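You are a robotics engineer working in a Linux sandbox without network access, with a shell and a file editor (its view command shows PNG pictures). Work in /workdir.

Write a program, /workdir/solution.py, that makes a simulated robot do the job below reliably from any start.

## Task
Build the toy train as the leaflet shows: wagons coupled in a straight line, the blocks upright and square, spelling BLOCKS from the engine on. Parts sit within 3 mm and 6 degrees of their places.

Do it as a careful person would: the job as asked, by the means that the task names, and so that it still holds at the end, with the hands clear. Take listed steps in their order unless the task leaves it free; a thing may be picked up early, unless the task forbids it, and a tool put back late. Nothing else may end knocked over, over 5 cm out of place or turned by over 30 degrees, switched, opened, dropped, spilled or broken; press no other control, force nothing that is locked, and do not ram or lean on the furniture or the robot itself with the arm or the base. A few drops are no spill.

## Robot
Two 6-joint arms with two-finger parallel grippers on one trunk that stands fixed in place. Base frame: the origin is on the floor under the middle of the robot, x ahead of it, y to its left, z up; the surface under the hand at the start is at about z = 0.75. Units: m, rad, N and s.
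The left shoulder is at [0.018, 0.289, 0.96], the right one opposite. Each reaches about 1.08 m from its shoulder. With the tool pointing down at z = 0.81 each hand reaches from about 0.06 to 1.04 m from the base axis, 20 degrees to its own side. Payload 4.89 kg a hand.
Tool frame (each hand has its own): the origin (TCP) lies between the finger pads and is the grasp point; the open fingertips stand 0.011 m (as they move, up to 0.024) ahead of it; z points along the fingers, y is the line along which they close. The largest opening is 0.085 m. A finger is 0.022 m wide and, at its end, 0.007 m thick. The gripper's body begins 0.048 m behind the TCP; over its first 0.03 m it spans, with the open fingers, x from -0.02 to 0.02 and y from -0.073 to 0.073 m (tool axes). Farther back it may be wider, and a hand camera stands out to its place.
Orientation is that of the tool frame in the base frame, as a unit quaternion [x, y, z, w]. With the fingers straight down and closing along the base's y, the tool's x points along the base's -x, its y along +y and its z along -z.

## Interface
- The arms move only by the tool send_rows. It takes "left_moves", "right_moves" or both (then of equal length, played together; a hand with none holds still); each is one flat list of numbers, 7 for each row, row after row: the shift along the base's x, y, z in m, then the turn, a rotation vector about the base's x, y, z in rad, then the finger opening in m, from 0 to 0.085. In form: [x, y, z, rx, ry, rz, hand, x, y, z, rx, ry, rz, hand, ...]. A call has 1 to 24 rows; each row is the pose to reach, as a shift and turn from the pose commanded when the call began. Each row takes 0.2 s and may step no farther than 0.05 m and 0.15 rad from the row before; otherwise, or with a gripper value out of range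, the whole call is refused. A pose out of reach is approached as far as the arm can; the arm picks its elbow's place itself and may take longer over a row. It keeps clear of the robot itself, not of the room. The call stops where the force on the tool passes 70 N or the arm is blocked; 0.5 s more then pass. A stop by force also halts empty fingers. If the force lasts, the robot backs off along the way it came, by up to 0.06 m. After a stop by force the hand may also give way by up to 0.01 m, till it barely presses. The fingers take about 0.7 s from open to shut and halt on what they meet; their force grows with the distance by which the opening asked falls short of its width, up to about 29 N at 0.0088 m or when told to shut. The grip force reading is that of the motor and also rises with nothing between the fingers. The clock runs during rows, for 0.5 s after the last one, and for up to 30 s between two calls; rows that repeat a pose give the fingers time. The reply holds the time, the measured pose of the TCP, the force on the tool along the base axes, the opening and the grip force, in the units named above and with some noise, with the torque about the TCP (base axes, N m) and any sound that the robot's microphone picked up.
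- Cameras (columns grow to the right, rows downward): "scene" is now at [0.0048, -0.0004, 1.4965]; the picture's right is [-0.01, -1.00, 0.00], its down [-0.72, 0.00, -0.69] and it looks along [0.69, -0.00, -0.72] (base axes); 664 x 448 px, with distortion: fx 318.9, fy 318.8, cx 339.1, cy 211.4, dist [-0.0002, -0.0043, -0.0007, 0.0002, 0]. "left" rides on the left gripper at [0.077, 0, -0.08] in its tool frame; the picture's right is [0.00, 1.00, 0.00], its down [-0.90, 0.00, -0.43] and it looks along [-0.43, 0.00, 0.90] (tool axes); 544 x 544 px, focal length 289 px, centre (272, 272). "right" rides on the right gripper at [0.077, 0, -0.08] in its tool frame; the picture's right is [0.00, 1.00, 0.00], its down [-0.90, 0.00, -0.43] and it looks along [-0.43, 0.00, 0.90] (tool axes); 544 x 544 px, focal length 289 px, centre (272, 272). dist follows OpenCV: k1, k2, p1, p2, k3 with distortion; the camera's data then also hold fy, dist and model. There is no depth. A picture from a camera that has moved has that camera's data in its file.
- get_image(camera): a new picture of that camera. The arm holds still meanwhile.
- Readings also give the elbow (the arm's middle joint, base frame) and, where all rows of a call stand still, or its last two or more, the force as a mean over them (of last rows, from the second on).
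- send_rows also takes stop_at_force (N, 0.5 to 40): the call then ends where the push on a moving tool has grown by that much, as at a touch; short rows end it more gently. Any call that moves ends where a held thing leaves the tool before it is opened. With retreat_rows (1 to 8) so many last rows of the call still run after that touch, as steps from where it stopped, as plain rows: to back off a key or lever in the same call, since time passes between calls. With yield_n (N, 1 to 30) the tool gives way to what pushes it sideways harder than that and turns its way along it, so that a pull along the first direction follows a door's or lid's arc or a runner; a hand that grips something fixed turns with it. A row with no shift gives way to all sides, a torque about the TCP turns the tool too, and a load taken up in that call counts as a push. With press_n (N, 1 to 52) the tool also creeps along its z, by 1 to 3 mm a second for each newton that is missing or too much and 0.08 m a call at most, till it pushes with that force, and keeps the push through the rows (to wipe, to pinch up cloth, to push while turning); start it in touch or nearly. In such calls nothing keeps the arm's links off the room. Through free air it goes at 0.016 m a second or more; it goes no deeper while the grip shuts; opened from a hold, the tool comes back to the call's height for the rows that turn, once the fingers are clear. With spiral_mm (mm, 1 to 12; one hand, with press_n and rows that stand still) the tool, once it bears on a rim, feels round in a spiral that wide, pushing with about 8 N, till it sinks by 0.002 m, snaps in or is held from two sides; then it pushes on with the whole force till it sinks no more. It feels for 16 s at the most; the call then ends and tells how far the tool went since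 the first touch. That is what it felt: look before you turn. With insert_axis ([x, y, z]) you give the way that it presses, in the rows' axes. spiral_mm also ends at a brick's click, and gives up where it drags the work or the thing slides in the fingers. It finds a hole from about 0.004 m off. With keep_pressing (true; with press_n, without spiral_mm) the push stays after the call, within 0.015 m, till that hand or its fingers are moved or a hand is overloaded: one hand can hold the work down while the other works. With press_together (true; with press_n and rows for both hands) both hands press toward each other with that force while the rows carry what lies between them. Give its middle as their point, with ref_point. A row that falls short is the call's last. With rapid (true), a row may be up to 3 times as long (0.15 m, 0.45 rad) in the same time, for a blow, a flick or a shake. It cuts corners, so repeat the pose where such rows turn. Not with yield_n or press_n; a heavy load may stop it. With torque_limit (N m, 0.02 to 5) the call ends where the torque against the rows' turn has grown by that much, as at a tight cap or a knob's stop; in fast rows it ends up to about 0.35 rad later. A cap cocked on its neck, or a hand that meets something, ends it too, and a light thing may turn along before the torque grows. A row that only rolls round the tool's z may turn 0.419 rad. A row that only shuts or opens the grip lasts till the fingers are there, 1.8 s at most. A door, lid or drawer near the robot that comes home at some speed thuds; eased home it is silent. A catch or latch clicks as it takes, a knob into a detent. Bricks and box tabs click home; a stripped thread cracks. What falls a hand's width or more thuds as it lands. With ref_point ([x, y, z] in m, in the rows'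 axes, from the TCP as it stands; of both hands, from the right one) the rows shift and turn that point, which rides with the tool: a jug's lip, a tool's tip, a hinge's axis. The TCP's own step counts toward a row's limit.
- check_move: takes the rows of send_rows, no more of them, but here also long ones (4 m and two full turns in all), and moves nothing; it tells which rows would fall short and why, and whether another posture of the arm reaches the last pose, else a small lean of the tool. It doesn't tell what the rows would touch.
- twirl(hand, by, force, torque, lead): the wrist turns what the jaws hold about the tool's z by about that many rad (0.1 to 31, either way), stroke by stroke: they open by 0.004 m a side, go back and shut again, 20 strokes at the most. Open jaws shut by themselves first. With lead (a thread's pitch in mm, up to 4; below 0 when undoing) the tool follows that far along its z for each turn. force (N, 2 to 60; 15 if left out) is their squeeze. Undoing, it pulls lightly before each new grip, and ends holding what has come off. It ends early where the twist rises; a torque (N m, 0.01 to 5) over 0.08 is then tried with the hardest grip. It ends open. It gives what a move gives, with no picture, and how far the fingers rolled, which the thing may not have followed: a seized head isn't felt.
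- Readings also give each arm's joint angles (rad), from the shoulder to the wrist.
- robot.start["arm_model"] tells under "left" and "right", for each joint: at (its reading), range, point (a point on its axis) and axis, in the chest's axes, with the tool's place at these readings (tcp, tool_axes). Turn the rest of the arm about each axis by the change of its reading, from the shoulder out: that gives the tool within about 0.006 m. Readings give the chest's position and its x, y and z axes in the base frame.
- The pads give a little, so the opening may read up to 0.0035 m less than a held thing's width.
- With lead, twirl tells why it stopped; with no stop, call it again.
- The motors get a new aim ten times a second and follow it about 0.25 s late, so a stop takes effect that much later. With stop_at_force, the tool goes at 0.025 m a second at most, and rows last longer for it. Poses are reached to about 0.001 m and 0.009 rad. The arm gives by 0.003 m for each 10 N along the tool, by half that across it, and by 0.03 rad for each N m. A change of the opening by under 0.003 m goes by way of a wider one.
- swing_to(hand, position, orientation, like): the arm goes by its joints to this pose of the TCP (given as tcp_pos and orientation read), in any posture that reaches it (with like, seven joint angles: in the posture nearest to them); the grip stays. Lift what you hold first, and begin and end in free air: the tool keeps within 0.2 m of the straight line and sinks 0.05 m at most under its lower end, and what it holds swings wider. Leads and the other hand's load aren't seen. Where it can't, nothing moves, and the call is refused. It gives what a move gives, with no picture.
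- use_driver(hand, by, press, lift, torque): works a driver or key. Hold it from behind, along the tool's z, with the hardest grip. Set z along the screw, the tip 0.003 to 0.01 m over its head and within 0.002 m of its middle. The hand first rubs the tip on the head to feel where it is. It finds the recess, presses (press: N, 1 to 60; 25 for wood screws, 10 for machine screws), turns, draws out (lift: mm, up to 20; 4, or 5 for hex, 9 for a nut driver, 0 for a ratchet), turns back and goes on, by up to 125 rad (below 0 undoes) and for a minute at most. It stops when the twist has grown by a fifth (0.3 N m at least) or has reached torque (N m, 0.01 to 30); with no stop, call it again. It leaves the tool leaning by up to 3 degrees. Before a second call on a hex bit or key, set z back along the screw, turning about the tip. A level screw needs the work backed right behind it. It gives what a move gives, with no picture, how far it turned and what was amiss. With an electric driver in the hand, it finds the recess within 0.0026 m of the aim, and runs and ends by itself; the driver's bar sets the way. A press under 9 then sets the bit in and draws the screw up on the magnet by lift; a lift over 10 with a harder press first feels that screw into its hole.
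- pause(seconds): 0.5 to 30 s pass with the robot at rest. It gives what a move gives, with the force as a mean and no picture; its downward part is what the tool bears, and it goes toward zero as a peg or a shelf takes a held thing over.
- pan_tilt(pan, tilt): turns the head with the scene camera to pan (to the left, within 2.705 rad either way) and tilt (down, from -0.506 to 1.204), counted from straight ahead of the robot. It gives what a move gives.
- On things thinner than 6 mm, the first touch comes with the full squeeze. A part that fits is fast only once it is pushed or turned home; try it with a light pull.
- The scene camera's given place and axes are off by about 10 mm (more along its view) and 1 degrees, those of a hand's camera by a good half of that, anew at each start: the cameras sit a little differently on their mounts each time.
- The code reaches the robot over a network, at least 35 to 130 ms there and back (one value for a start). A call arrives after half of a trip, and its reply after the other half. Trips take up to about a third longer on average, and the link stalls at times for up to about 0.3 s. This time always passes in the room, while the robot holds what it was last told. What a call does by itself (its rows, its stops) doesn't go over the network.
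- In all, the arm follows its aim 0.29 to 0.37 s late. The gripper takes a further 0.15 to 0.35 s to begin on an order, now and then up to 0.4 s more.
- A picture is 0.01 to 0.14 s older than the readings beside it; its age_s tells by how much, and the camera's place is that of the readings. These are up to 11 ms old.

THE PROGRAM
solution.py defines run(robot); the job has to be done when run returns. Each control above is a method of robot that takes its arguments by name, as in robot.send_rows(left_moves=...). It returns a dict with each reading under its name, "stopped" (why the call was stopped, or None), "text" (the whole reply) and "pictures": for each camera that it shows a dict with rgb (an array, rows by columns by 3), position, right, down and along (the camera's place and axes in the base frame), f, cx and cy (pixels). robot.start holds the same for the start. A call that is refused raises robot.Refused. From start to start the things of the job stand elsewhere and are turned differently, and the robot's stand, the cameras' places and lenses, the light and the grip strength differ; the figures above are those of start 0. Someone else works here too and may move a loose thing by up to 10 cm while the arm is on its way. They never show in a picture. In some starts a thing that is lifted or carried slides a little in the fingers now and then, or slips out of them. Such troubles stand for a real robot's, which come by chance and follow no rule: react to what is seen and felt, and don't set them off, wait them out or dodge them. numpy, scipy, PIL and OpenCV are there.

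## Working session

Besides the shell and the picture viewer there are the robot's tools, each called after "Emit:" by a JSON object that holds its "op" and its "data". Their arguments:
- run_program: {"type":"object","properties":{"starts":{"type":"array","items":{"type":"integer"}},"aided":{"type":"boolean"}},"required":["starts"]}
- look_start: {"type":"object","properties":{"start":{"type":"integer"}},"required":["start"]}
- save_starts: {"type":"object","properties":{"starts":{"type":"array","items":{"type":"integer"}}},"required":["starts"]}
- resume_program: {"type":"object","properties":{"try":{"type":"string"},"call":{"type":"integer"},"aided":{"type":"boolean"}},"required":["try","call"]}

Start 0 reads:
time: 0.0
left_tcp_pos: [0.5472, 0.1216, 1.1149]
left_orientation: [0.0, 1.0, 0.0, 0.0]
left_contact_force: [-0.4, 0.1, -0.1]
left_moment: [0.0, 0.04, 0.05]
left_width: 0.0852
left_grasp_force: 0.0
left_joint angles: [0.312, 0.152, 0.0, 1.48, 1.63, 1.571, 0.312]
left_elbow: [0.1191, 0.3959, 1.3787]
right_tcp_pos: [0.5456, -0.2947, 1.0478]
right_orientation: [0.0, 1.0, 0.0, 0.0]
right_contact_force: [-0.2, -0.1, -0.2]
right_moment: [-0.02, 0.01, -0.02]
right_width: 0.0853
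right_grasp_force: 0.0
right_joint angles: [-0.017, 0.007, 0.0, 1.808, 1.815, 1.571, -0.017]
right_elbow: [0.0632, -0.4144, 1.3825]
chest position: [0.0001, 0.0001, 0.96]
chest axes: [[1.0, 0.0, 0.0], [0.0, 1.0, 0.0], [0.0, 0.0, 1.0]]
head pan, tilt: [-0.005, 0.806]
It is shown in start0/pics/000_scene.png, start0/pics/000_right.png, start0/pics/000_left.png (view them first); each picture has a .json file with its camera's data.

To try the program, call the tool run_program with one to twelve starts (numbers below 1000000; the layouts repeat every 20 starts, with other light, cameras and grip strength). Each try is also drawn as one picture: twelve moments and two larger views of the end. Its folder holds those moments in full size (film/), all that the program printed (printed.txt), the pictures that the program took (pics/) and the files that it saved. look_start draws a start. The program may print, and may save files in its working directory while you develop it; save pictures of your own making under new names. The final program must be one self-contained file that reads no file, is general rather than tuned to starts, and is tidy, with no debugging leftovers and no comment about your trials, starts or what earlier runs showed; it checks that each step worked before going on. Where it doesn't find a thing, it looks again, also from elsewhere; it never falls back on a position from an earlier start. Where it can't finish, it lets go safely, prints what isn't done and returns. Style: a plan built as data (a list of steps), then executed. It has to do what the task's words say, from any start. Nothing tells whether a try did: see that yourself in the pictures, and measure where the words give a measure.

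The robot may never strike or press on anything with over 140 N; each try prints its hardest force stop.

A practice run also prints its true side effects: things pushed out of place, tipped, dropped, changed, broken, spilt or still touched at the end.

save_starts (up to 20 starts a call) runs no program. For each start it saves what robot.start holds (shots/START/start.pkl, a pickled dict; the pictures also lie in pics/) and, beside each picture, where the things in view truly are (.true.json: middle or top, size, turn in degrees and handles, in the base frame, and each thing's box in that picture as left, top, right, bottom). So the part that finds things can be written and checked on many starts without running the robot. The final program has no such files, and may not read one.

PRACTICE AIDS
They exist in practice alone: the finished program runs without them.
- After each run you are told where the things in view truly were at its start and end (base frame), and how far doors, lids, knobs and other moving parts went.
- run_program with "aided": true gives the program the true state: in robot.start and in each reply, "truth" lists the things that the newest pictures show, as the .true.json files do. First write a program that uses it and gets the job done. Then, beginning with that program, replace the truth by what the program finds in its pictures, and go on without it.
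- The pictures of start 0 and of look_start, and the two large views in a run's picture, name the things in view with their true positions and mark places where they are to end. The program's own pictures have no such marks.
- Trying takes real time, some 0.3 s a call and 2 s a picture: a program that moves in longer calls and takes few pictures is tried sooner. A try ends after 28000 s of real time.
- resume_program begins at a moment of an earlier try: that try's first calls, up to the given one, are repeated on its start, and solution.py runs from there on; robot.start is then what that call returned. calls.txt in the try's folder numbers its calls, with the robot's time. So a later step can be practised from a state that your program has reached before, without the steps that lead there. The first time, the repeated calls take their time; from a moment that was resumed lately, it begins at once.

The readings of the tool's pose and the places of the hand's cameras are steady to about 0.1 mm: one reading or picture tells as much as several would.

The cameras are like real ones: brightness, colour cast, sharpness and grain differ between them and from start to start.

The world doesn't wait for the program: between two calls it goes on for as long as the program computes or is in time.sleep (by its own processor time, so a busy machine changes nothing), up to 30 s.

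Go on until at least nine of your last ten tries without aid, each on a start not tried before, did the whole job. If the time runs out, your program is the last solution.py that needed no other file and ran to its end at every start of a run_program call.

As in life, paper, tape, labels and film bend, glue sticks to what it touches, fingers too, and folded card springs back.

```bash
cd /workdir; ls -laR . | head -50; nproc; free -g; python3 -c "import cv2, numpy, scipy; print(cv2.__version__, numpy.__version__, scipy.__version__)"; python3 --version
```

```text
.:
total 16
drwxr-xr-x  4 agent agent 4096 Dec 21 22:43 .
drwxr-xr-x 22 root  root  4096 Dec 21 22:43 ..
drwxr-xr-x  2 agent agent 4096 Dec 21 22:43 pics
drwxr-xr-x  3 agent agent 4096 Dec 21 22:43 start0

./pics:
total 8
drwxr-xr-x 2 agent agent 4096 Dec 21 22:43 .
drwxr-xr-x 4 agent agent 4096 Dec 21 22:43 ..

./start0:
total 12
drwxr-xr-x 3 agent agent 4096 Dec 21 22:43 .
drwxr-xr-x 4 agent agent 4096 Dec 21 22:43 ..
drwxr-xr-x 2 agent agent 4096 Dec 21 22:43 pics

./start0/pics:
total 1120
drwxr-xr-x 2 agent agent   4096 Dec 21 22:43 .
drwxr-xr-x 3 agent agent   4096 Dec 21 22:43 ..
-rw-r--r-- 1 agent agent    195 Jan  1  1970 000_left.json
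-rw-r--r-- 1 agent agent 379845 Jan  1  1970 000_left.png
-rw-r--r-- 1 agent agent    196 Jan  1  1970 000_right.json
-rw-r--r-- 1 agent agent 364599 Jan  1  1970 000_right.png
-rw-r--r-- 1 agent agent    277 Jan  1  1970 000_scene.json
-rw-r--r-- 1 agent agent 376468 Jan  1  1970 000_scene.png
2
               total        used        free      shared  buff/cache   available
Mem:               3           0           3           0           0           3
Swap:              0           0           0
4.12.0 2.3.5 1.16.1
Python 3.13.15
```

View /workdir/start0/pics/000_scene.png

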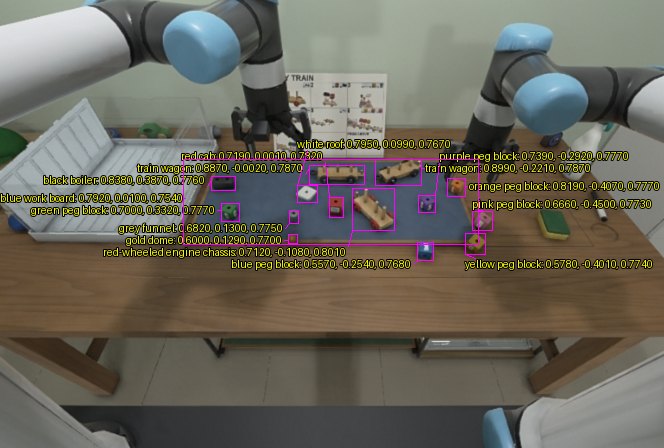

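View /workdir/start0/pics/000_left.png

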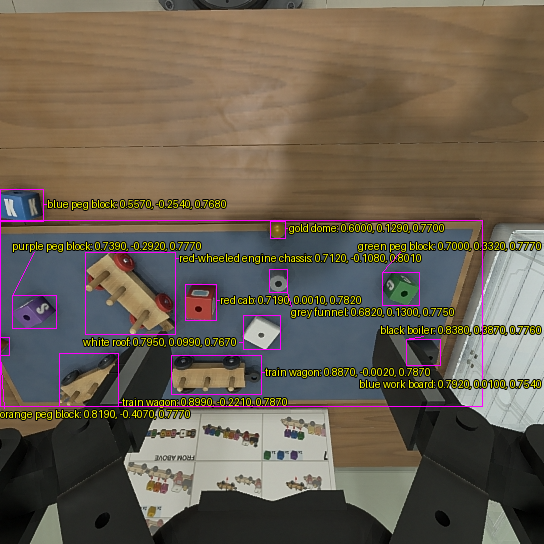

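View /workdir/start0/pics/000_right.png

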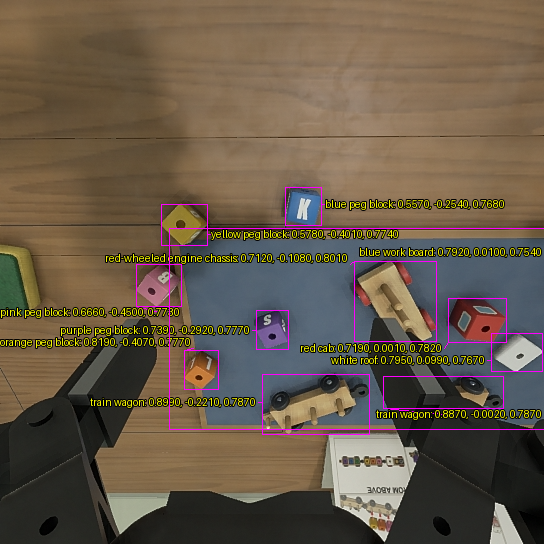

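Emit:
{"op": "save_starts", "data": {"starts": [0,1,2,3,4,5,6,7,8,9,10,11,12,13,14,15,16,17,18,19]}}

```text
shots/0: start.pkl, pics/000_scene.true.json, pics/000_right.true.json, pics/000_left.true.json
shots/1: start.pkl, pics/000_scene.true.json, pics/000_right.true.json, pics/000_left.true.json
shots/2: start.pkl, pics/000_scene.true.json, pics/000_right.true.json, pics/000_left.true.json
shots/3: start.pkl, pics/000_scene.true.json, pics/000_right.true.json, pics/000_left.true.json
shots/4: start.pkl, pics/000_scene.true.json, pics/000_right.true.json, pics/000_left.true.json
shots/5: start.pkl, pics/000_scene.true.json, pics/000_right.true.json, pics/000_left.true.json
shots/6: start.pkl, pics/000_scene.true.json, pics/000_right.true.json, pics/000_left.true.json
shots/7: start.pkl, pics/000_scene.true.json, pics/000_right.true.json, pics/000_left.true.json
shots/8: start.pkl, pics/000_scene.true.json, pics/000_right.true.json, pics/000_left.true.json
shots/9: start.pkl, pics/000_scene.true.json, pics/000_right.true.json, pics/000_left.true.json
shots/10: start.pkl, pics/000_scene.true.json, pics/000_right.true.json, pics/000_left.true.json
shots/11: start.pkl, pics/000_scene.true.json, pics/000_right.true.json, pics/000_left.true.json
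shots/12: start.pkl, pics/000_scene.true.json, pics/000_right.true.json, pics/000_left.true.json
shots/13: start.pkl, pics/000_scene.true.json, pics/000_right.true.json, pics/000_left.true.json
shots/14: start.pkl, pics/000_scene.true.json, pics/000_right.true.json, pics/000_left.true.json
shots/15: start.pkl, pics/000_scene.true.json, pics/000_right.true.json, pics/000_left.true.json
shots/16: start.pkl, pics/000_scene.true.json, pics/000_right.true.json, pics/000_left.true.json
shots/17: start.pkl, pics/000_scene.true.json, pics/000_right.true.json, pics/000_left.true.json
shots/18: start.pkl, pics/000_scene.true.json, pics/000_right.true.json, pics/000_left.true.json
shots/19: start.pkl, pics/000_scene.true.json, pics/000_right.true.json, pics/000_left.true.json
```

```bash
cd /workdir; cat start0/pics/*.json; echo; ls -R shots | head -40
```

```text
{"position": [0.4699, 0.1213, 1.1954], "right": [-0.0011, 1.0, 0.0001], "down": [0.9026, 0.0009, 0.4305], "along": [0.4305, 0.0006, -0.9026], "f": 289.0, "cx": 272.0, "cy": 272.0, "age_s": 0.029}{"position": [0.4682, -0.2945, 1.1268], "right": [-0.0009, 1.0, 0.0005], "down": [0.9027, 0.0006, 0.4303], "along": [0.4303, 0.0008, -0.9027], "f": 289.0, "cx": 272.0, "cy": 272.0, "age_s": 0.035}{"position": [0.0048, -0.0004, 1.4965], "right": [-0.0051, -1.0, 0.0], "down": [-0.7218, 0.0037, -0.6921], "along": [0.6921, -0.0035, -0.7218], "f": 318.9, "cx": 339.1, "cy": 211.4, "fy": 318.8, "dist": [-0.0002, -0.0043, -0.0007, 0.0002, 0], "model": "radial", "age_s": 0.037}
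shots:
0
1
10
11
12
13
14
15
16
17
18
19
2
3
4
5
6
7
8
9

shots/0:
pics
start.pkl

shots/0/pics:
000_left.json
000_left.png
000_left.true.json
000_right.json
000_right.png
000_right.true.json
000_scene.json
000_scene.png
000_scene.true.json

shots/1:
pics
start.pkl
```

```bash
cd /workdir; cat shots/0/pics/000_scene.true.json; echo; python3 -c "
import pickle
s=pickle.load(open('shots/0/start.pkl','rb'))
for k,v in s.items():
    if k=='pictures':
        for c,p in v.items(): print(c,{a:(b if a!='rgb' else b.shape) for a,b in p.items()})
    else: print(k,':',v)
"
```

```text
{"time_s": 0.0, "things": [{"name": "red-wheeled engine chassis", "centre": [0.712, -0.108, 0.801], "size": [0.164, 0.069, 0.084], "yaw": 34.0, "tilt": 0, "foot_top_z": [0.759, 0.843], "box": [352, 188, 394, 230]}, {"name": "train wagon", "centre": [0.887, -0.002, 0.787], "size": [0.194, 0.069, 0.056], "yaw": -90.0, "tilt": 0, "foot_top_z": [0.759, 0.815], "box": [309, 165, 364, 184]}, {"name": "train wagon", "centre": [0.899, -0.221, 0.787], "size": [0.194, 0.069, 0.056], "yaw": -64.0, "tilt": 0, "foot_top_z": [0.759, 0.815], "box": [375, 159, 421, 185]}, {"name": "black boiler", "centre": [0.838, 0.387, 0.776], "size": [0.07, 0.038, 0.034], "yaw": -86.0, "tilt": 0, "foot_top_z": [0.759, 0.793], "box": [211, 176, 235, 190]}, {"name": "red cab", "centre": [0.719, 0.001, 0.782], "size": [0.042, 0.042, 0.046], "yaw": 174.0, "tilt": 0, "foot_top_z": [0.759, 0.805], "box": [329, 197, 343, 217]}, {"name": "white roof", "centre": [0.795, 0.099, 0.767], "size": [0.052, 0.052, 0.016], "yaw": 147.0, "tilt": 0, "foot_top_z": [0.759, 0.775], "box": [297, 185, 317, 202]}, {"name": "grey funnel", "centre": [0.682, 0.13, 0.775], "size": [0.029, 0.029, 0.032], "yaw": -43.0, "tilt": 0, "foot_top_z": [0.759, 0.791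], "box": [289, 210, 298, 223]}, {"name": "gold dome", "centre": [0.6, 0.129, 0.77], "size": [0.024, 0.024, 0.022], "yaw": 72.0, "tilt": 0, "foot_top_z": [0.759, 0.781], "box": [288, 234, 297, 243]}, {"name": "pink peg block", "centre": [0.666, -0.45, 0.773], "size": [0.036, 0.036, 0.036], "yaw": -40.0, "tilt": 12, "foot_top_z": [0.75, 0.796], "box": [472, 211, 492, 230]}, {"name": "orange peg block", "centre": [0.819, -0.407, 0.777], "size": [0.036, 0.036, 0.036], "yaw": 48.0, "tilt": 0, "foot_top_z": [0.759, 0.795], "box": [447, 178, 465, 196]}, {"name": "yellow peg block", "centre": [0.578, -0.401, 0.774], "size": [0.036, 0.036, 0.036], "yaw": -135.0, "tilt": 15, "foot_top_z": [0.75, 0.798], "box": [465, 233, 485, 254]}, {"name": "green peg block", "centre": [0.7, 0.332, 0.777], "size": [0.036, 0.036, 0.036], "yaw": -111.0, "tilt": 0, "foot_top_z": [0.759, 0.795], "box": [221, 203, 239, 221]}, {"name": "blue peg block", "centre": [0.557, -0.254, 0.768], "size": [0.036, 0.036, 0.036], "yaw": 80.0, "tilt": 90, "foot_top_z": [0.75, 0.786], "box": [417, 242, 433, 260]}, {"name": "purple peg block", "centre": [0.739, -0.292, 0.777], "size": [0.036, 0.036, 0.036], "yaw": 23.0, "tilt": 0, "foot_top_z": [0.759, 0.795], "box": [418, 195, 435, 212]}, {"name": "blue work board", "centre": [0.792, 0.01, 0.754], "size": [0.88, 0.4, 0.009], "yaw": -90.0, "tilt": 0, "foot_top_z": [0.75, 0.759], "box": [183, 159, 478, 244]}]}
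stopped : None
text : time: 0.0
left_tcp_pos: [0.5472, 0.1216, 1.1149]
left_orientation: [0.0, 1.0, 0.0, 0.0]
left_contact_force: [-0.4, 0.1, -0.1]
left_moment: [0.0, 0.04, 0.05]
left_width: 0.0852
left_grasp_force: 0.0
left_joint angles: [0.312, 0.152, 0.0, 1.48, 1.63, 1.571, 0.312]
left_elbow: [0.1191, 0.3959, 1.3787]
right_tcp_pos: [0.5456, -0.2947, 1.0478]
right_orientation: [0.0, 1.0, 0.0, 0.0]
right_contact_force: [-0.2, -0.1, -0.2]
right_moment: [-0.02, 0.01, -0.02]
right_width: 0.0853
right_grasp_force: 0.0
right_joint angles: [-0.017, 0.007, 0.0, 1.808, 1.815, 1.571, -0.017]
right_elbow: [0.0632, -0.4144, 1.3825]
chest position: [0.0001, 0.0001, 0.96]
chest axes: [[1.0, 0.0, 0.0], [0.0, 1.0, 0.0], [0.0, 0.0, 1.0]]
head pan, tilt: [-0.005, 0.806]
time : 0.0
left_tcp_pos : [0.5472, 0.1216, 1.1149]
left_orientation : [0.0, 1.0, 0.0, 0.0]
left_contact_force : [-0.4, 0.1, -0.1]
left_moment : [0.0, 0.04, 0.05]
left_width : 0.0852
left_grasp_force : 0.0
left_joint angles : [0.312, 0.152, 0.0, 1.48, 1.63, 1.571, 0.312]
left_elbow : [0.1191, 0.3959, 1.3787]
right_tcp_pos : [0.5456, -0.2947, 1.0478]
right_orientation : [0.0, 1.0, 0.0, 0.0]
right_contact_force : [-0.2, -0.1, -0.2]
right_moment : [-0.02, 0.01, -0.02]
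right_width : 0.0853
right_grasp_force : 0.0
right_joint angles : [-0.017, 0.007, 0.0, 1.808, 1.815, 1.571, -0.017]
right_elbow : [0.0632, -0.4144, 1.3825]
chest position : [0.0001, 0.0001, 0.96]
chest axes : [[1.0, 0.0, 0.0], [0.0, 1.0, 0.0], [0.0, 0.0, 1.0]]
head pan, tilt : [-0.005, 0.806]
scene {'position': array([ 4.8000e-03, -4.0000e-04,  1.4965e+00]), 'right': array([-0.0051, -1.    ,  0.    ]), 'down': array([-0.7218,  0.0037, -0.6921]), 'along': array([ 0.6921, -0.0035, -0.7218]), 'f': 318.9, 'cx': 339.1, 'cy': 211.4, 'fy': 318.8, 'dist': array([-0.0002, -0.0043, -0.0007,  0.0002,  0.    ]), 'model': 'radial', 'age_s': 0.037, 'rgb': (448, 664, 3)}
right {'position': array([ 0.4682, -0.2945,  1.1268]), 'right': array([-9.e-04,  1.e+00,  5.e-04]), 'down': array([9.027e-01, 6.000e-04, 4.303e-01]), 'along': array([ 4.303e-01,  8.000e-04, -9.027e-01]), 'f': 289.0, 'cx': 272.0, 'cy': 272.0, 'age_s': 0.035, 'rgb': (544, 544, 3)}
left {'position': array([0.4699, 0.1213, 1.1954]), 'right': array([-1.1e-03,  1.0e+00,  1.0e-04]), 'down': array([9.026e-01, 9.000e-04, 4.305e-01]), 'along': array([ 4.305e-01,  6.000e-04, -9.026e-01]), 'f': 289.0, 'cx': 272.0, 'cy': 272.0, 'age_s': 0.029, 'rgb': (544, 544, 3)}
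arm_model : {'left': {'at': [0.31259, 0.15097, 0.0, 1.47952, 1.63084, 1.57062, 0.31276], 'range': [[-2.96706, 2.96706], [-1.65806, 1.95477], [0.0, 0.0], [0.03491, 2.86234], [-1.15192, 4.76475], [-2.96706, 2.96706], [-3.05433, 3.05433]], 'point': [[0.06, 0.42, 0.0], [0.0176, 0.2887, 0.0], [0.0176, 0.2887, 0.0], [0.1187, 0.3937, 0.4202], [0.491, 0.2733, 0.3968], [0.452, 0.1525, 0.3968], [0.5472, 0.1217, 0.2968]], 'axis': [[0.0, 0.0, -1.0], [0.3075, 0.9515, 0.0], [0.0, 0.0, 0.0], [0.3075, 0.9515, 0.0], [-0.3075, -0.9515, 0.0], [0.9515, -0.3075, 0.0003], [-0.0002, 0.0003, 1.0]], 'slides': [False, False, False, False, False, False, False], 'tcp': [0.5472, 0.1217, 0.1548], 'tool_axes': [[-1.0, -0.0001, -0.0002], [-0.0001, 1.0, -0.0003], [0.0002, -0.0003, -1.0]]}, 'right': {'at': [-0.0178, 0.00698, 0.0, 1.80903, 1.81602, 1.5708, -0.0178], 'range': [[-2.96706, 2.96706], [-1.65806, 1.95477], [0.0, 0.0], [0.03491, 2.86234], [-1.15192, 4.76475], [-2.96706, 2.96706], [-3.05433, 3.05433]], 'point': [[0.06, -0.42, 0.0], [0.0625, -0.282, 0.0], [0.0625, -0.282, 0.0], [0.0631, -0.4131, 0.425], [0.4433, -0.4198, 0.3298], [0.4456, -0.2928, 0.3298], [0.5456, -0.2946, 0.2298]], 'axis': [[0.0, 0.0, 1.0], [0.0178, 0.9998, 0.0], [0.0, 0.0, 0.0], [0.0178, 0.9998, 0.0], [-0.0178, -0.9998, 0.0], [-0.9998, 0.0178, 0.0], [0.0, 0.0, -1.0]], 'slides': [False, False, False, False, False, False, False], 'tcp': [0.5456, -0.2946, 0.0878], 'tool_axes': [[-1.0, 0.0, 0.0], [0.0, 1.0, 0.0], [0.0, 0.0, -1.0]]}}
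```

Emit:
{"op": "look_start", "data": {"start": 1}}

```text
time: 0.0
left_tcp_pos: [0.599, 0.1813, 1.0653]
left_orientation: [0.0, 1.0, 0.0, 0.0]
left_contact_force: [0.4, 0.0, 0.1]
left_moment: [-0.01, 0.0, 0.01]
left_width: 0.0852
left_grasp_force: 0.2
left_joint angles: [0.187, 0.208, 0.0, 1.538, 1.747, 1.571, 0.187]
left_elbow: [0.1461, 0.3972, 1.3768]
right_tcp_pos: [0.5215, -0.2057, 1.0669]
right_orientation: [0.0, 1.0, 0.0, 0.0]
right_contact_force: [0.0, -0.2, -0.1]
right_moment: [0.0, -0.02, 0.01]
right_width: 0.0853
right_grasp_force: 0.0
right_joint angles: [0.168, 0.014, 0.0, 1.752, 1.766, 1.571, 0.169]
right_elbow: [0.0641, -0.4141, 1.383]
chest position: [-0.0, 0.0002, 0.9599]
chest axes: [[1.0, -0.0002, 0.0], [0.0002, 1.0, 0.0], [0.0, 0.0, 1.0]]
head pan, tilt: [-0.258, 0.866]
pictures: runs/002_start1/pics/000_scene.png, runs/002_start1/pics/000_right.png, runs/002_start1/pics/000_left.png
```

```bash
cd /workdir; python3 -c "
import json
for s in range(20):
    d={}
    print('--- start',s)
    t=json.load(open(f'shots/{s}/pics/000_scene.true.json'))
    for x in t['things']:
        print('  %-28s'%x['name'],x['centre'],x['size'],x['yaw'],x['tilt'],{k:v for k,v in x.items() if k not in ('name','centre','size','yaw','tilt','box','foot_top_z')} or '')
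"
```

```text
--- start 0
  red-wheeled engine chassis   [0.712, -0.108, 0.801] [0.164, 0.069, 0.084] 34.0 0 
  train wagon                  [0.887, -0.002, 0.787] [0.194, 0.069, 0.056] -90.0 0 
  train wagon                  [0.899, -0.221, 0.787] [0.194, 0.069, 0.056] -64.0 0 
  black boiler                 [0.838, 0.387, 0.776] [0.07, 0.038, 0.034] -86.0 0 
  red cab                      [0.719, 0.001, 0.782] [0.042, 0.042, 0.046] 174.0 0 
  white roof                   [0.795, 0.099, 0.767] [0.052, 0.052, 0.016] 147.0 0 
  grey funnel                  [0.682, 0.13, 0.775] [0.029, 0.029, 0.032] -43.0 0 
  gold dome                    [0.6, 0.129, 0.77] [0.024, 0.024, 0.022] 72.0 0 
  pink peg block               [0.666, -0.45, 0.773] [0.036, 0.036, 0.036] -40.0 12 
  orange peg block             [0.819, -0.407, 0.777] [0.036, 0.036, 0.036] 48.0 0 
  yellow peg block             [0.578, -0.401, 0.774] [0.036, 0.036, 0.036] -135.0 15 
  green peg block              [0.7, 0.332, 0.777] [0.036, 0.036, 0.036] -111.0 0 
  blue peg block               [0.557, -0.254, 0.768] [0.036, 0.036, 0.036] 80.0 90 
  purple peg block             [0.739, -0.292, 0.777] [0.036, 0.036, 0.036] 23.0 0 
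  blue work board              [0.792, 0.01, 0.754] [0.88, 0.4, 0.009] -90.0 0 
--- start 1
  red-wheeled engine chassis   [0.731, 0.002, 0.801] [0.164, 0.069, 0.084] -83.0 0 
  train wagon                  [0.749, -0.386, 0.787] [0.194, 0.069, 0.056] -13.0 0 
  train wagon                  [0.725, -0.258, 0.787] [0.194, 0.069, 0.056] 1.0 0 
  black boiler                 [0.547, 0.06, 0.776] [0.07, 0.038, 0.034] 154.0 0 
  red cab                      [0.64, 0.002, 0.782] [0.042, 0.042, 0.046] 179.0 0 
  white roof                   [0.536, 0.261, 0.767] [0.052, 0.052, 0.016] -76.0 0 
  grey funnel                  [0.916, -0.106, 0.775] [0.029, 0.029, 0.032] -125.0 0 
  gold dome                    [0.688, 0.204, 0.77] [0.024, 0.024, 0.022] -115.0 0 
  pink peg block               [0.645, -0.184, 0.777] [0.036, 0.036, 0.036] 88.0 0 
  orange peg block             [0.727, -0.174, 0.777] [0.036, 0.036, 0.036] 23.0 0 
  yellow peg block             [0.56, -0.351, 0.777] [0.036, 0.036, 0.036] 96.0 0 
  green peg block              [0.87, 0.105, 0.777] [0.036, 0.036, 0.036] 100.0 0 
  blue peg block               [0.631, -0.087, 0.777] [0.036, 0.036, 0.036] 65.0 0 
  purple peg block             [0.548, -0.519, 0.772] [0.036, 0.036, 0.036] -22.0 16 Traceback (most recent call last):
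  File "<string>", line 8, in <module>
    print('  %-28s'%x['name'],x['centre'],x['size'],x['yaw'],x['tilt'],{k:v for k,v in x.items() if k not in ('name','centre','size','yaw','tilt','box','foot_top_z')} or '')
                                          ~^^^^^^^^
KeyError: 'size'
```

View /workdir/runs/002_start1/pics/000_scene.png

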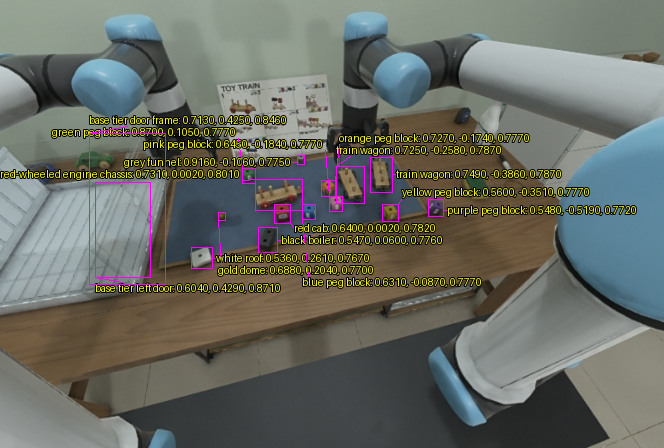

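```bash
cd /workdir; cat > truth.py <<'E'
import json
def load(s):
    out={}
    for c in ('scene','left','right'):
        t=json.load(open(f'shots/{s}/pics/000_{c}.true.json'))
        for x in t['things']:
            k=(x['name'],tuple(x.get('centre',x.get('top',[]))))
            out.setdefault(k,x)
    return list(out.values())
if __name__=='__main__':
  for s in range(20):
    print('--- start',s)
    for x in load(s):
        if 'size' in x: print('  %-16s'%x['name'][:16],*x['centre'],x['yaw'],x['tilt'] or '', x['size'] if ('board' in x['name'] or not any(w in x['name'] for w in 'block wagon chassis boiler cab roof funnel dome'.split())) else '',{k:v for k,v in x.items() if k not in ('name','centre','size','yaw','tilt','box','foot_top_z')} or '')
        else: print('  ',x)
E
python3 truth.py
```

```text
--- start 0
  red-wheeled engi 0.712 -0.108 0.801 34.0   
  train wagon      0.887 -0.002 0.787 -90.0   
  train wagon      0.899 -0.221 0.787 -64.0   
  black boiler     0.838 0.387 0.776 -86.0   
  red cab          0.719 0.001 0.782 174.0   
  white roof       0.795 0.099 0.767 147.0   
  grey funnel      0.682 0.13 0.775 -43.0   
  gold dome        0.6 0.129 0.77 72.0   
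  pink peg block   0.666 -0.45 0.773 -40.0 12  
  orange peg block 0.819 -0.407 0.777 48.0   
  yellow peg block 0.578 -0.401 0.774 -135.0 15  
  green peg block  0.7 0.332 0.777 -111.0   
  blue peg block   0.557 -0.254 0.768 80.0 90  
  purple peg block 0.739 -0.292 0.777 23.0   
  blue work board  0.792 0.01 0.754 -90.0  [0.88, 0.4, 0.009] 
--- start 1
  red-wheeled engi 0.731 0.002 0.801 -83.0   
  train wagon      0.749 -0.386 0.787 -13.0   
  train wagon      0.725 -0.258 0.787 1.0   
  black boiler     0.547 0.06 0.776 154.0   
  red cab          0.64 0.002 0.782 179.0   
  white roof       0.536 0.261 0.767 -76.0   
  grey funnel      0.916 -0.106 0.775 -125.0   
  gold dome        0.688 0.204 0.77 -115.0   
  pink peg block   0.645 -0.184 0.777 88.0   
  orange peg block 0.727 -0.174 0.777 23.0   
  yellow peg block 0.56 -0.351 0.777 96.0   
  green peg block  0.87 0.105 0.777 100.0   
  blue peg block   0.631 -0.087 0.777 65.0   
  purple peg block 0.548 -0.519 0.772 -22.0 16  
   {'name': 'base tier left door', 'centre': [0.604, 0.429, 0.871], 'handles': [[0.697, 0.424, 0.871]], 'moves': 'turns', 'axis': [0.0, 0.0, -1.0], 'pivot': [0.501, 0.434, 0.79], 'now': 0.0, 'shut_open': [0.0, 150.0], 'box': [95, 182, 150, 277]}
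   {'name': 'base tier door frame', 'centre': [0.713, 0.425, 0.846], 'handles': [[0.713, 0.425, 0.963]], 'moves': 'turns', 'axis': [1.0, -0.04, 0.0], 'pivot': [0.713, 0.425, 0.768], 'now': 90.0, 'shut_open': [0.0, 90.0], 'box': [89, 133, 165, 284]}
--- start 2
  red-wheeled engi 0.883 0.351 0.797 101.0 9  
  train wagon      0.853 0.005 0.787 95.0   
  train wagon      0.715 -0.396 0.787 146.0   
  black boiler     0.718 0.229 0.776 27.0   
  red cab          0.574 0.175 0.782 -139.0   
  white roof       0.66 0.416 0.767 36.0   
  grey funnel      0.525 0.249 0.775 -89.0   
  gold dome        0.607 0.253 0.77 40.0   
  pink peg block   0.489 -0.474 0.768 19.0   
  orange peg block 0.605 -0.23 0.777 18.0   
  yellow peg block 0.518 -0.177 0.777 -9.0   
  green peg block  0.475 0.068 0.773 107.0 15  
  blue peg block   0.633 -0.035 0.777 -154.0   
  purple peg block 0.577 0.037 0.777 -168.0   
   {'name': 'base tier front snap bead', 'centre': [0.74, 0.489, 0.967], 'moves': 'slides', 'axis': [0.0, 0.0, -1.0], 'now': 0.0, 'shut_open': [0.0, 0.004]}
   {'name': 'base tier left door', 'centre': [0.631, 0.487, 0.871], 'handles': [[0.724, 0.485, 0.871]], 'moves': 'turns', 'axis': [0.0, 0.0, -1.0], 'pivot': [0.527, 0.487, 0.79], 'now': 0.0, 'shut_open': [0.0, 150.0], 'box': [119, 153, 172, 249]}
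--- start 3
  red-wheeled engi 0.806 0.22 0.801 0.0   
  train wagon      0.842 -0.089 0.787 -24.0   
  train wagon      0.847 -0.44 0.786 -95.0 2  
  black boiler     0.665 0.282 0.776 -109.0   
  red cab          0.665 0.146 0.782 -127.0   
  white roof       0.833 0.315 0.767 104.0   
  grey funnel      0.917 0.041 0.775 -23.0   
  gold dome        0.741 0.323 0.77 -116.0   
  pink peg block   0.736 -0.201 0.777 65.0   
  orange peg block 0.64 -0.058 0.777 -178.0   
  yellow peg block 0.82 -0.232 0.777 114.0   
  green peg block  0.949 0.323 0.777 -33.0   
  blue peg block   0.909 -0.298 0.777 -114.0   
  purple peg block 0.685 -0.567 0.768 38.0   
   {'name': 'base tier front snap bead', 'centre': [0.84, 0.439, 0.967], 'moves': 'slides', 'axis': [0.0, 0.0, -1.0], 'now': 0.0, 'shut_open': [0.0, 0.004]}
   {'name': 'base tier left door', 'centre': [0.731, 0.437, 0.871], 'handles': [[0.824, 0.435, 0.871]], 'moves': 'turns', 'axis': [0.0, 0.0, -1.0], 'pivot': [0.627, 0.437, 0.79], 'now': 0.0, 'shut_open': [0.0, 150.0], 'box': [48, 163, 108, 274]}
--- start 4
  red-wheeled engi 0.612 0.178 0.801 -90.0   
  train wagon      0.766 -0.017 0.787 111.0   
  train wagon      0.582 -0.097 0.787 40.0   
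  black boiler     0.525 0.176 0.776 137.0   
  red cab          0.668 0.313 0.782 138.0   
  white roof       0.806 0.222 0.767 -162.0   
  grey funnel      0.825 0.352 0.775 -32.0   
  gold dome        0.656 0.414 0.77 33.0   
  pink peg block   0.664 -0.218 0.777 -90.0   
  orange peg block 0.659 -0.422 0.777 1.0   
  yellow peg block 0.459 -0.23 0.777 5.0   
  green peg block  0.465 0.096 0.777 -176.0   
  blue peg block   0.45 -0.305 0.777 75.0   
  purple peg block 0.682 -0.313 0.777 -21.0   
   {'name': 'base tier left door', 'centre': [0.557, 0.482, 0.871], 'handles': [[0.65, 0.48, 0.871]], 'moves': 'turns', 'axis': [0.0, 0.0, -1.0], 'pivot': [0.453, 0.482, 0.79], 'now': 0.0, 'shut_open': [0.0, 150.0], 'box': [90, 162, 154, 267]}
   {'name': 'base tier door frame', 'centre': [0.666, 0.482, 0.846], 'handles': [[0.666, 0.482, 0.963]], 'moves': 'turns', 'axis': [1.0, 0.0, 0.0], 'pivot': [0.666, 0.482, 0.768], 'now': 90.0, 'shut_open': [0.0, 90.0], 'box': [82, 107, 177, 274]}
--- start 5
  red-wheeled engi 0.536 0.025 0.797 -57.0 5  
  train wagon      0.769 -0.123 0.787 149.0   
  train wagon      0.76 -0.353 0.787 -85.0   
  black boiler     0.565 0.397 0.776 -136.0   
  red cab          0.545 0.316 0.782 -153.0   
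  white roof       0.775 0.316 0.767 65.0   
  grey funnel      0.855 0.417 0.775 157.0   
  gold dome        0.927 0.324 0.77 63.0   
  pink peg block   0.659 -0.257 0.777 -19.0   
  orange peg block 0.632 -0.498 0.768 44.0   
  yellow peg block 0.593 -0.139 0.777 -22.0   
  green peg block  0.879 0.259 0.777 46.0   
  blue peg block   0.548 -0.368 0.777 -167.0   
  purple peg block 0.886 -0.253 0.777 103.0   
   {'name': 'base tier left door', 'centre': [0.618, 0.484, 0.871], 'handles': [[0.711, 0.482, 0.871]], 'moves': 'turns', 'axis': [0.0, 0.0, -1.0], 'pivot': [0.514, 0.485, 0.79], 'now': 0.0, 'shut_open': [0.0, 150.0], 'box': [142, 162, 193, 252]}
   {'name': 'base tier door frame', 'centre': [0.727, 0.484, 0.846], 'handles': [[0.727, 0.484, 0.963]], 'moves': 'turns', 'axis': [1.0, -0.01, 0.0], 'pivot': [0.727, 0.484, 0.768], 'now': 90.0, 'shut_open': [0.0, 90.0], 'box': [137, 118, 214, 259]}
--- start 6
  red-wheeled engi 0.628 0.119 0.801 -179.0   
  train wagon      0.65 -0.14 0.787 -88.0   
  train wagon      0.729 -0.366 0.787 -154.0   
  black boiler     0.642 0.356 0.776 33.0   
  red cab          0.763 0.382 0.782 88.0   
  white roof       0.581 0.204 0.767 30.0   
  grey funnel      0.564 0.325 0.775 -115.0   
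  gold dome        0.465 0.228 0.77 -40.0   
  pink peg block   0.809 -0.257 0.777 178.0   
  orange peg block 0.623 -0.488 0.775 -68.0 22  
  yellow peg block 0.545 -0.4 0.777 21.0   
  green peg block  0.556 -0.062 0.777 -141.0   
  blue peg block   0.485 -0.498 0.774 157.0 20  
  purple peg block 0.514 -0.319 0.777 91.0   
   {'name': 'base tier left door', 'centre': [0.581, 0.437, 0.871], 'handles': [[0.674, 0.435, 0.871]], 'moves': 'turns', 'axis': [0.0, 0.0, -1.0], 'pivot': [0.477, 0.437, 0.79], 'now': 0.0, 'shut_open': [0.0, 150.0], 'box': [122, 169, 176, 268]}
   {'name': 'base tier door frame', 'centre': [0.69, 0.437, 0.846], 'handles': [[0.69, 0.437, 0.963]], 'moves': 'turns', 'axis': [1.0, 0.0, 0.0], 'pivot': [0.69, 0.437, 0.768], 'now': 90.0, 'shut_open': [0.0, 90.0], 'box': [115, 121, 194, 274]}
--- start 7
  red-wheeled engi 0.55 0.29 0.801 -62.0   
  train wagon      0.546 -0.256 0.787 -9.0   
  train wagon      0.787 -0.272 0.787 -90.0   
  black boiler     0.498 0.13 0.776 -109.0   
  red cab          0.681 0.284 0.782 127.0   
  white roof       0.844 0.307 0.767 162.0   
  grey funnel      0.727 0.031 0.775 -64.0   
  gold dome        0.581 0.057 0.77 -179.0   
  pink peg block   0.701 -0.181 0.777 177.0   
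  orange peg block 0.62 -0.071 0.777 142.0   
  yellow peg block 0.639 -0.537 0.768 -106.0   
  green peg block  0.497 0.029 0.777 -110.0   
  blue peg block   0.671 -0.339 0.777 178.0   
  purple peg block 0.558 -0.426 0.777 -165.0   
   {'name': 'base tier front snap bead', 'centre': [0.74, 0.439, 0.967], 'moves': 'slides', 'axis': [0.0, 0.0, -1.0], 'now': 0.0, 'shut_open': [0.0, 0.004]}
   {'name': 'base tier left door', 'centre': [0.631, 0.437, 0.871], 'handles': [[0.724, 0.435, 0.871]], 'moves': 'turns', 'axis': [0.0, 0.0, -1.0], 'pivot': [0.527, 0.437, 0.79], 'now': 0.0, 'shut_open': [0.0, 150.0], 'box': [111, 194, 168, 302]}
--- start 8
  red-wheeled engi 0.736 0.356 0.801 -169.0   
  train wagon      0.721 -0.046 0.787 40.0   
  train wagon      0.887 -0.172 0.787 -90.0   
  black boiler     0.797 0.469 0.776 98.0   
  red cab          0.671 0.19 0.782 -48.0   
  white roof       0.64 0.457 0.767 84.0   
  grey funnel      0.711 0.104 0.775 -116.0   
  gold dome        0.962 0.032 0.77 66.0   
  pink peg block   0.597 -0.268 0.777 -130.0   
  orange peg block 0.975 -0.206 0.777 170.0   
  yellow peg block 0.784 -0.25 0.777 -12.0   
  green peg block  0.847 0.1 0.777 17.0   
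  blue peg block   0.828 -0.369 0.777 50.0   
  purple peg block 0.771 -0.176 0.777 147.0   
   {'name': 'base tier left door', 'centre': [0.731, 0.537, 0.871], 'handles': [[0.824, 0.535, 0.871]], 'moves': 'turns', 'axis': [0.0, 0.0, -1.0], 'pivot': [0.627, 0.537, 0.79], 'now': 0.0, 'shut_open': [0.0, 150.0], 'box': [158, 132, 208, 221]}
   {'name': 'base tier front snap bead', 'centre': [0.84, 0.539, 0.967], 'moves': 'slides', 'axis': [0.0, 0.0, -1.0], 'now': 0.0, 'shut_open': [0.0, 0.004]}
--- start 9
  red-wheeled engi 0.697 0.028 0.801 -128.0   
  train wagon      0.833 0.08 0.787 96.0   
  train wagon      0.845 -0.27 0.787 -166.0   
  black boiler     0.697 0.269 0.776 -81.0   
  red cab          0.932 0.362 0.782 49.0   
  white roof       0.806 0.299 0.767 63.0   
  grey funnel      0.725 0.478 0.775 144.0   
  gold dome        0.927 0.246 0.77 2.0   
  pink peg block   0.622 -0.262 0.777 -50.0   
  orange peg block 0.726 -0.156 0.777 -43.0   
  yellow peg block 0.561 -0.394 0.774 -100.0 25  
  green peg block  0.559 0.309 0.777 113.0   
  blue peg block   0.662 -0.343 0.777 -116.0   
  purple peg block 0.73 -0.404 0.772 -76.0 16  
   {'name': 'base tier left door', 'centre': [0.681, 0.537, 0.871], 'handles': [[0.774, 0.535, 0.871]], 'moves': 'turns', 'axis': [0.0, 0.0, -1.0], 'pivot': [0.577, 0.537, 0.79], 'now': 0.0, 'shut_open': [0.0, 150.0], 'box': [125, 144, 177, 234]}
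   {'name': 'base tier door frame', 'centre': [0.79, 0.537, 0.846], 'handles': [[0.79, 0.537, 0.963]], 'moves': 'turns', 'axis': [1.0, 0.0, 0.0], 'pivot': [0.79, 0.537, 0.768], 'now': 90.0, 'shut_open': [0.0, 90.0], 'box': [119, 126, 199, 239]}
--- start 10
  red-wheeled engi 0.616 0.185 0.801 159.0   
  train wagon      0.787 -0.107 0.787 113.0   
  train wagon      0.816 -0.364 0.787 -10.0   
  black boiler     0.833 0.15 0.776 -70.0   
  red cab          0.76 0.164 0.782 -19.0   
  white roof       0.652 0.044 0.767 -105.0   
  grey funnel      0.764 0.389 0.775 -109.0   
  gold dome        0.636 -0.086 0.77 -151.0   
  pink peg block   0.655 -0.291 0.777 122.0   
  orange peg block 0.57 -0.49 0.774 71.0 19  
  yellow peg block 0.495 -0.134 0.777 45.0   
  green peg block  0.869 0.057 0.777 51.0   
  blue peg block   0.673 -0.374 0.777 15.0   
  purple peg block 0.807 -0.246 0.777 -20.0   
   {'name': 'base tier left door', 'centre': [0.631, 0.437, 0.871], 'handles': [[0.724, 0.435, 0.871]], 'moves': 'turns', 'axis': [0.0, 0.0, -1.0], 'pivot': [0.527, 0.437, 0.79], 'now': 0.0, 'shut_open': [0.0, 150.0], 'box': [123, 149, 177, 255]}
   {'name': 'base tier door frame', 'centre': [0.74, 0.437, 0.846], 'handles': [[0.74, 0.437, 0.963]], 'moves': 'turns', 'axis': [1.0, 0.0, 0.0], 'pivot': [0.74, 0.437, 0.768], 'now': 90.0, 'shut_open': [0.0, 90.0], 'box': [118, 117, 196, 261]}
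--- start 11
  red-wheeled engi 0.762 0.178 0.801 -90.0   
  train wagon      0.936 -0.273 0.787 100.0   
  train wagon      0.656 -0.014 0.787 -36.0   
  black boiler     0.937 0.223 0.776 -175.0   
  red cab          0.706 0.436 0.782 179.0   
  white roof       0.785 0.354 0.767 25.0   
  grey funnel      0.682 0.282 0.775 63.0   
  gold dome        0.688 0.204 0.77 -125.0   
  pink peg block   0.878 -0.133 0.777 162.0   
  orange peg block 0.695 -0.426 0.777 -153.0   
  yellow peg block 0.811 -0.097 0.777 20.0   
  green peg block  0.914 0.119 0.777 -54.0   
  blue peg block   0.779 -0.4 0.777 174.0   
  purple peg block 0.782 -0.231 0.777 140.0   
   {'name': 'base tier left door', 'centre': [0.731, 0.487, 0.871], 'handles': [[0.824, 0.485, 0.871]], 'moves': 'turns', 'axis': [0.0, 0.0, -1.0], 'pivot': [0.627, 0.487, 0.79], 'now': 0.0, 'shut_open': [0.0, 150.0], 'box': [163, 139, 208, 228]}
   {'name': 'base tier door frame', 'centre': [0.84, 0.487, 0.846], 'handles': [[0.84, 0.487, 0.963]], 'moves': 'turns', 'axis': [1.0, 0.0, 0.0], 'pivot': [0.84, 0.487, 0.768], 'now': 90.0, 'shut_open': [0.0, 90.0], 'box': [158, 108, 230, 231]}
--- start 12
  red-wheeled engi 0.689 -0.059 0.801 -149.0   
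  train wagon      0.921 -0.118 0.787 -106.0   
  train wagon      0.923 -0.346 0.787 -109.0   
  black boiler     0.627 0.299 0.776 -102.0   
  red cab          0.804 0.318 0.782 -164.0   
  white roof       0.886 0.321 0.767 -127.0   
  grey funnel      0.822 0.17 0.775 24.0   
  gold dome        0.671 0.097 0.77 57.0   
  pink peg block   0.847 -0.486 0.777 27.0   
  orange peg block 0.767 -0.212 0.777 144.0   
  yellow peg block 0.702 -0.174 0.777 133.0   
  green peg block  0.966 0.037 0.777 -151.0   
  blue peg block   0.583 -0.335 0.775 -128.0 18  
  purple peg block 0.609 -0.255 0.777 -57.0   
   {'name': 'base tier left door', 'centre': [0.731, 0.387, 0.871], 'handles': [[0.824, 0.385, 0.871]], 'moves': 'turns', 'axis': [0.0, 0.0, -1.0], 'pivot': [0.627, 0.387, 0.79], 'now': 0.0, 'shut_open': [0.0, 150.0], 'box': [155, 210, 196, 300]}
--- start 13
  red-wheeled engi 0.524 0.131 0.795 176.0 6  
  train wagon      0.615 -0.009 0.787 -18.0   
  train wagon      0.87 -0.011 0.787 -85.0   
  black boiler     0.744 0.524 0.776 179.0   
  red cab          0.924 0.376 0.782 72.0   
  white roof       0.617 0.433 0.767 -24.0   
  grey funnel      0.67 0.503 0.775 69.0   
  gold dome        0.554 0.361 0.77 -56.0   
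  pink peg block   0.801 -0.27 0.777 -117.0   
  orange peg block 0.584 -0.35 0.773 119.0 21  
  yellow peg block 0.777 -0.164 0.777 -12.0   
  green peg block  0.687 0.093 0.777 -34.0   
  blue peg block   0.707 -0.349 0.772 179.0 16  
  purple peg block 0.622 -0.164 0.777 -23.0   
   {'name': 'base tier left door', 'centre': [0.639, 0.582, 0.871], 'handles': [[0.732, 0.579, 0.871]], 'moves': 'turns', 'axis': [0.0, 0.0, -1.0], 'pivot': [0.535, 0.583, 0.79], 'now': 0.0, 'shut_open': [0.0, 150.0], 'box': [141, 148, 197, 225]}
   {'name': 'base tier door frame', 'centre': [0.748, 0.581, 0.846], 'handles': [[0.748, 0.581, 0.963]], 'moves': 'turns', 'axis': [1.0, -0.01, 0.0], 'pivot': [0.748, 0.581, 0.768], 'now': 90.0, 'shut_open': [0.0, 90.0], 'box': [136, 137, 220, 230]}
--- start 14
  red-wheeled engi 0.568 0.2 0.801 -1.0   
  train wagon      0.583 0.014 0.787 -70.0   
  train wagon      0.794 -0.116 0.787 103.0   
  black boiler     0.871 0.369 0.776 -105.0   
  red cab          0.564 0.347 0.782 -175.0   
  white roof       0.786 0.308 0.767 -46.0   
  grey funnel      0.633 0.474 0.775 144.0   
  gold dome        0.693 0.48 0.77 -110.0   
  pink peg block   0.491 -0.157 0.777 -96.0   
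  orange peg block 0.621 -0.229 0.777 101.0   
  yellow peg block 0.531 -0.375 0.777 69.0   
  green peg block  0.711 0.373 0.777 -166.0   
  blue peg block   0.654 -0.348 0.777 -31.0   
  purple peg block 0.654 -0.155 0.777 -102.0   
   {'name': 'base tier left door', 'centre': [0.631, 0.537, 0.871], 'handles': [[0.724, 0.535, 0.871]], 'moves': 'turns', 'axis': [0.0, 0.0, -1.0], 'pivot': [0.527, 0.537, 0.79], 'now': 0.0, 'shut_open': [0.0, 150.0], 'box': [91, 132, 158, 236]}
  blue work board  0.681 0.06 0.754 -90.0  [0.88, 0.4, 0.009] 
--- start 15
  red-wheeled engi 0.69 -0.189 0.801 -86.0   
  train wagon      0.436 -0.051 0.782 3.0 6  
  train wagon      0.718 -0.359 0.787 -156.0   
  black boiler     0.791 0.179 0.776 117.0   
  red cab          0.516 0.081 0.782 4.0   
  white roof       0.666 0.328 0.767 155.0   
  grey funnel      0.524 0.312 0.775 -4.0   
  gold dome        0.677 0.145 0.77 -104.0   
  pink peg block   0.447 -0.449 0.777 -166.0   
  orange peg block 0.53 -0.402 0.777 -74.0   
  yellow peg block 0.654 -0.475 0.777 58.0   
  green peg block  0.708 -0.036 0.777 -126.0   
  blue peg block   0.465 -0.167 0.777 57.0   
  purple peg block 0.567 -0.175 0.777 15.0   
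   {'name': 'base tier left door', 'centre': [0.581, 0.387, 0.871], 'handles': [[0.674, 0.385, 0.871]], 'moves': 'turns', 'axis': [0.0, 0.0, -1.0], 'pivot': [0.477, 0.387, 0.79], 'now': 0.0, 'shut_open': [0.0, 150.0], 'box': [109, 131, 162, 242]}
   {'name': 'base tier door frame', 'centre': [0.69, 0.387, 0.846], 'handles': [[0.69, 0.387, 0.963]], 'moves': 'turns', 'axis': [1.0, 0.0, 0.0], 'pivot': [0.69, 0.387, 0.768], 'now': 90.0, 'shut_open': [0.0, 90.0], 'box': [106, 72, 178, 250]}
--- start 16
  red-wheeled engi 0.797 -0.097 0.801 -136.0   
  train wagon      0.543 -0.016 0.787 -85.0   
  train wagon      0.803 -0.338 0.787 -165.0   
  black boiler     0.752 0.128 0.776 -95.0   
  red cab          0.673 0.225 0.782 1.0   
  white roof       0.506 0.332 0.767 -33.0   
  grey funnel      0.707 0.439 0.775 -51.0   
  gold dome        0.52 0.166 0.77 48.0   
  pink peg block   0.643 -0.05 0.777 143.0   
  orange peg block 0.543 -0.453 0.768 -10.0   
  yellow peg block 0.494 -0.304 0.777 -171.0   
  green peg block  0.824 0.066 0.777 103.0   
  blue peg block   0.704 -0.212 0.777 -180.0   
  purple peg block 0.651 -0.129 0.777 -117.0   
   {'name': 'base tier front snap bead', 'centre': [0.74, 0.489, 0.967], 'moves': 'slides', 'axis': [0.0, 0.0, -1.0], 'now': 0.0, 'shut_open': [0.0, 0.004]}
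   {'name': 'base tier left door', 'centre': [0.631, 0.487, 0.871], 'handles': [[0.724, 0.485, 0.871]], 'moves': 'turns', 'axis': [0.0, 0.0, -1.0], 'pivot': [0.527, 0.487, 0.79], 'now': 0.0, 'shut_open': [0.0, 150.0], 'box': [110, 162, 166, 254]}
--- start 17
  red-wheeled engi 0.496 -0.036 0.801 102.0   
  train wagon      0.668 -0.044 0.787 79.0   
  train wagon      0.719 -0.35 0.787 -174.0   
  black boiler     0.673 0.107 0.776 39.0   
  red cab          0.546 0.232 0.782 27.0   
  white roof       0.444 0.228 0.767 178.0   
  grey funnel      0.571 0.359 0.775 39.0   
  gold dome        0.659 0.222 0.77 -78.0   
  pink peg block   0.612 -0.255 0.777 89.0   
  orange peg block 0.508 -0.466 0.777 -71.0   
  yellow peg block 0.438 -0.305 0.777 166.0   
  green peg block  0.543 -0.165 0.777 27.0   
  blue peg block   0.437 -0.248 0.777 2.0   
  purple peg block 0.561 -0.333 0.777 -171.0   
   {'name': 'base tier left door', 'centre': [0.581, 0.437, 0.871], 'handles': [[0.674, 0.435, 0.871]], 'moves': 'turns', 'axis': [0.0, 0.0, -1.0], 'pivot': [0.477, 0.437, 0.79], 'now': 0.0, 'shut_open': [0.0, 150.0], 'box': [81, 153, 143, 267]}
   {'name': 'base tier door frame', 'centre': [0.69, 0.437, 0.846], 'handles': [[0.69, 0.437, 0.963]], 'moves': 'turns', 'axis': [1.0, 0.0, 0.0], 'pivot': [0.69, 0.437, 0.768], 'now': 90.0, 'shut_open': [0.0, 90.0], 'box': [72, 93, 163, 276]}
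--- start 18
  red-wheeled engi 0.581 0.169 0.801 99.0   
  train wagon      0.754 0.107 0.787 -90.0   
  train wagon      0.691 -0.14 0.787 9.0   
  black boiler     0.691 0.399 0.776 74.0   
  red cab          0.476 0.434 0.782 -113.0   
  white roof       0.478 0.357 0.767 4.0   
  grey funnel      0.487 0.172 0.775 15.0   
  gold dome        0.486 0.273 0.77 75.0   
  pink peg block   0.62 -0.321 0.777 149.0   
  orange peg block 0.488 -0.065 0.777 -76.0   
  yellow peg block 0.562 -0.235 0.777 113.0   
  green peg block  0.81 0.433 0.777 81.0   
  blue peg block   0.718 -0.335 0.777 76.0   
  purple peg block 0.482 -0.313 0.777 5.0   
   {'name': 'base tier front snap bead', 'centre': [0.681, 0.525, 0.967], 'moves': 'slides', 'axis': [0.0, 0.0, -1.0], 'now': 0.0, 'shut_open': [0.0, 0.004]}
   {'name': 'base tier left door', 'centre': [0.572, 0.525, 0.871], 'handles': [[0.665, 0.521, 0.871]], 'moves': 'turns', 'axis': [0.0, 0.0, -1.0], 'pivot': [0.468, 0.527, 0.79], 'now': 0.0, 'shut_open': [0.0, 150.0], 'box': [114, 139, 182, 242]}
--- start 19
  red-wheeled engi 0.497 0.429 0.801 -54.0   
  train wagon      0.718 0.122 0.787 -65.0   
  train wagon      0.699 -0.255 0.787 93.0   
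  black boiler     0.652 0.487 0.776 -107.0   
  red cab          0.522 0.241 0.782 -2.0   
  white roof       0.605 0.28 0.767 -80.0   
  grey funnel      0.681 0.277 0.775 -74.0   
  gold dome        0.73 0.421 0.77 99.0   
  pink peg block   0.808 -0.111 0.777 96.0   
  orange peg block 0.522 0.057 0.777 131.0   
  yellow peg block 0.606 -0.116 0.777 -78.0   
  green peg block  0.592 -0.004 0.777 107.0   
  blue peg block   0.447 -0.369 0.768 108.0   
  purple peg block 0.684 -0.114 0.777 -74.0   
   {'name': 'base tier front snap bead', 'centre': [0.69, 0.589, 0.967], 'moves': 'slides', 'axis': [0.0, 0.0, -1.0], 'now': 0.0, 'shut_open': [0.0, 0.004]}
   {'name': 'base tier left door', 'centre': [0.581, 0.587, 0.871], 'handles': [[0.674, 0.585, 0.871]], 'moves': 'turns', 'axis': [0.0, 0.0, -1.0], 'pivot': [0.477, 0.587, 0.79], 'now': 0.0, 'shut_open': [0.0, 150.0], 'box': [150, 140, 207, 226]}
```

```bash
cd /workdir; python3 -c "
import cv2,numpy as np
ims=[cv2.imread(f'shots/{s}/pics/000_scene.png') for s in (2,3,4,5,8,15)]
print([i.shape for i in ims])
cv2.imwrite('pics/m.png',np.vstack([np.hstack(ims[0:2]),np.hstack(ims[2:4]),np.hstack(ims[4:6])]))
"
```

```text
[(448, 664, 3), (448, 664, 3), (448, 664, 3), (448, 664, 3), (448, 664, 3), (448, 664, 3)]
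```

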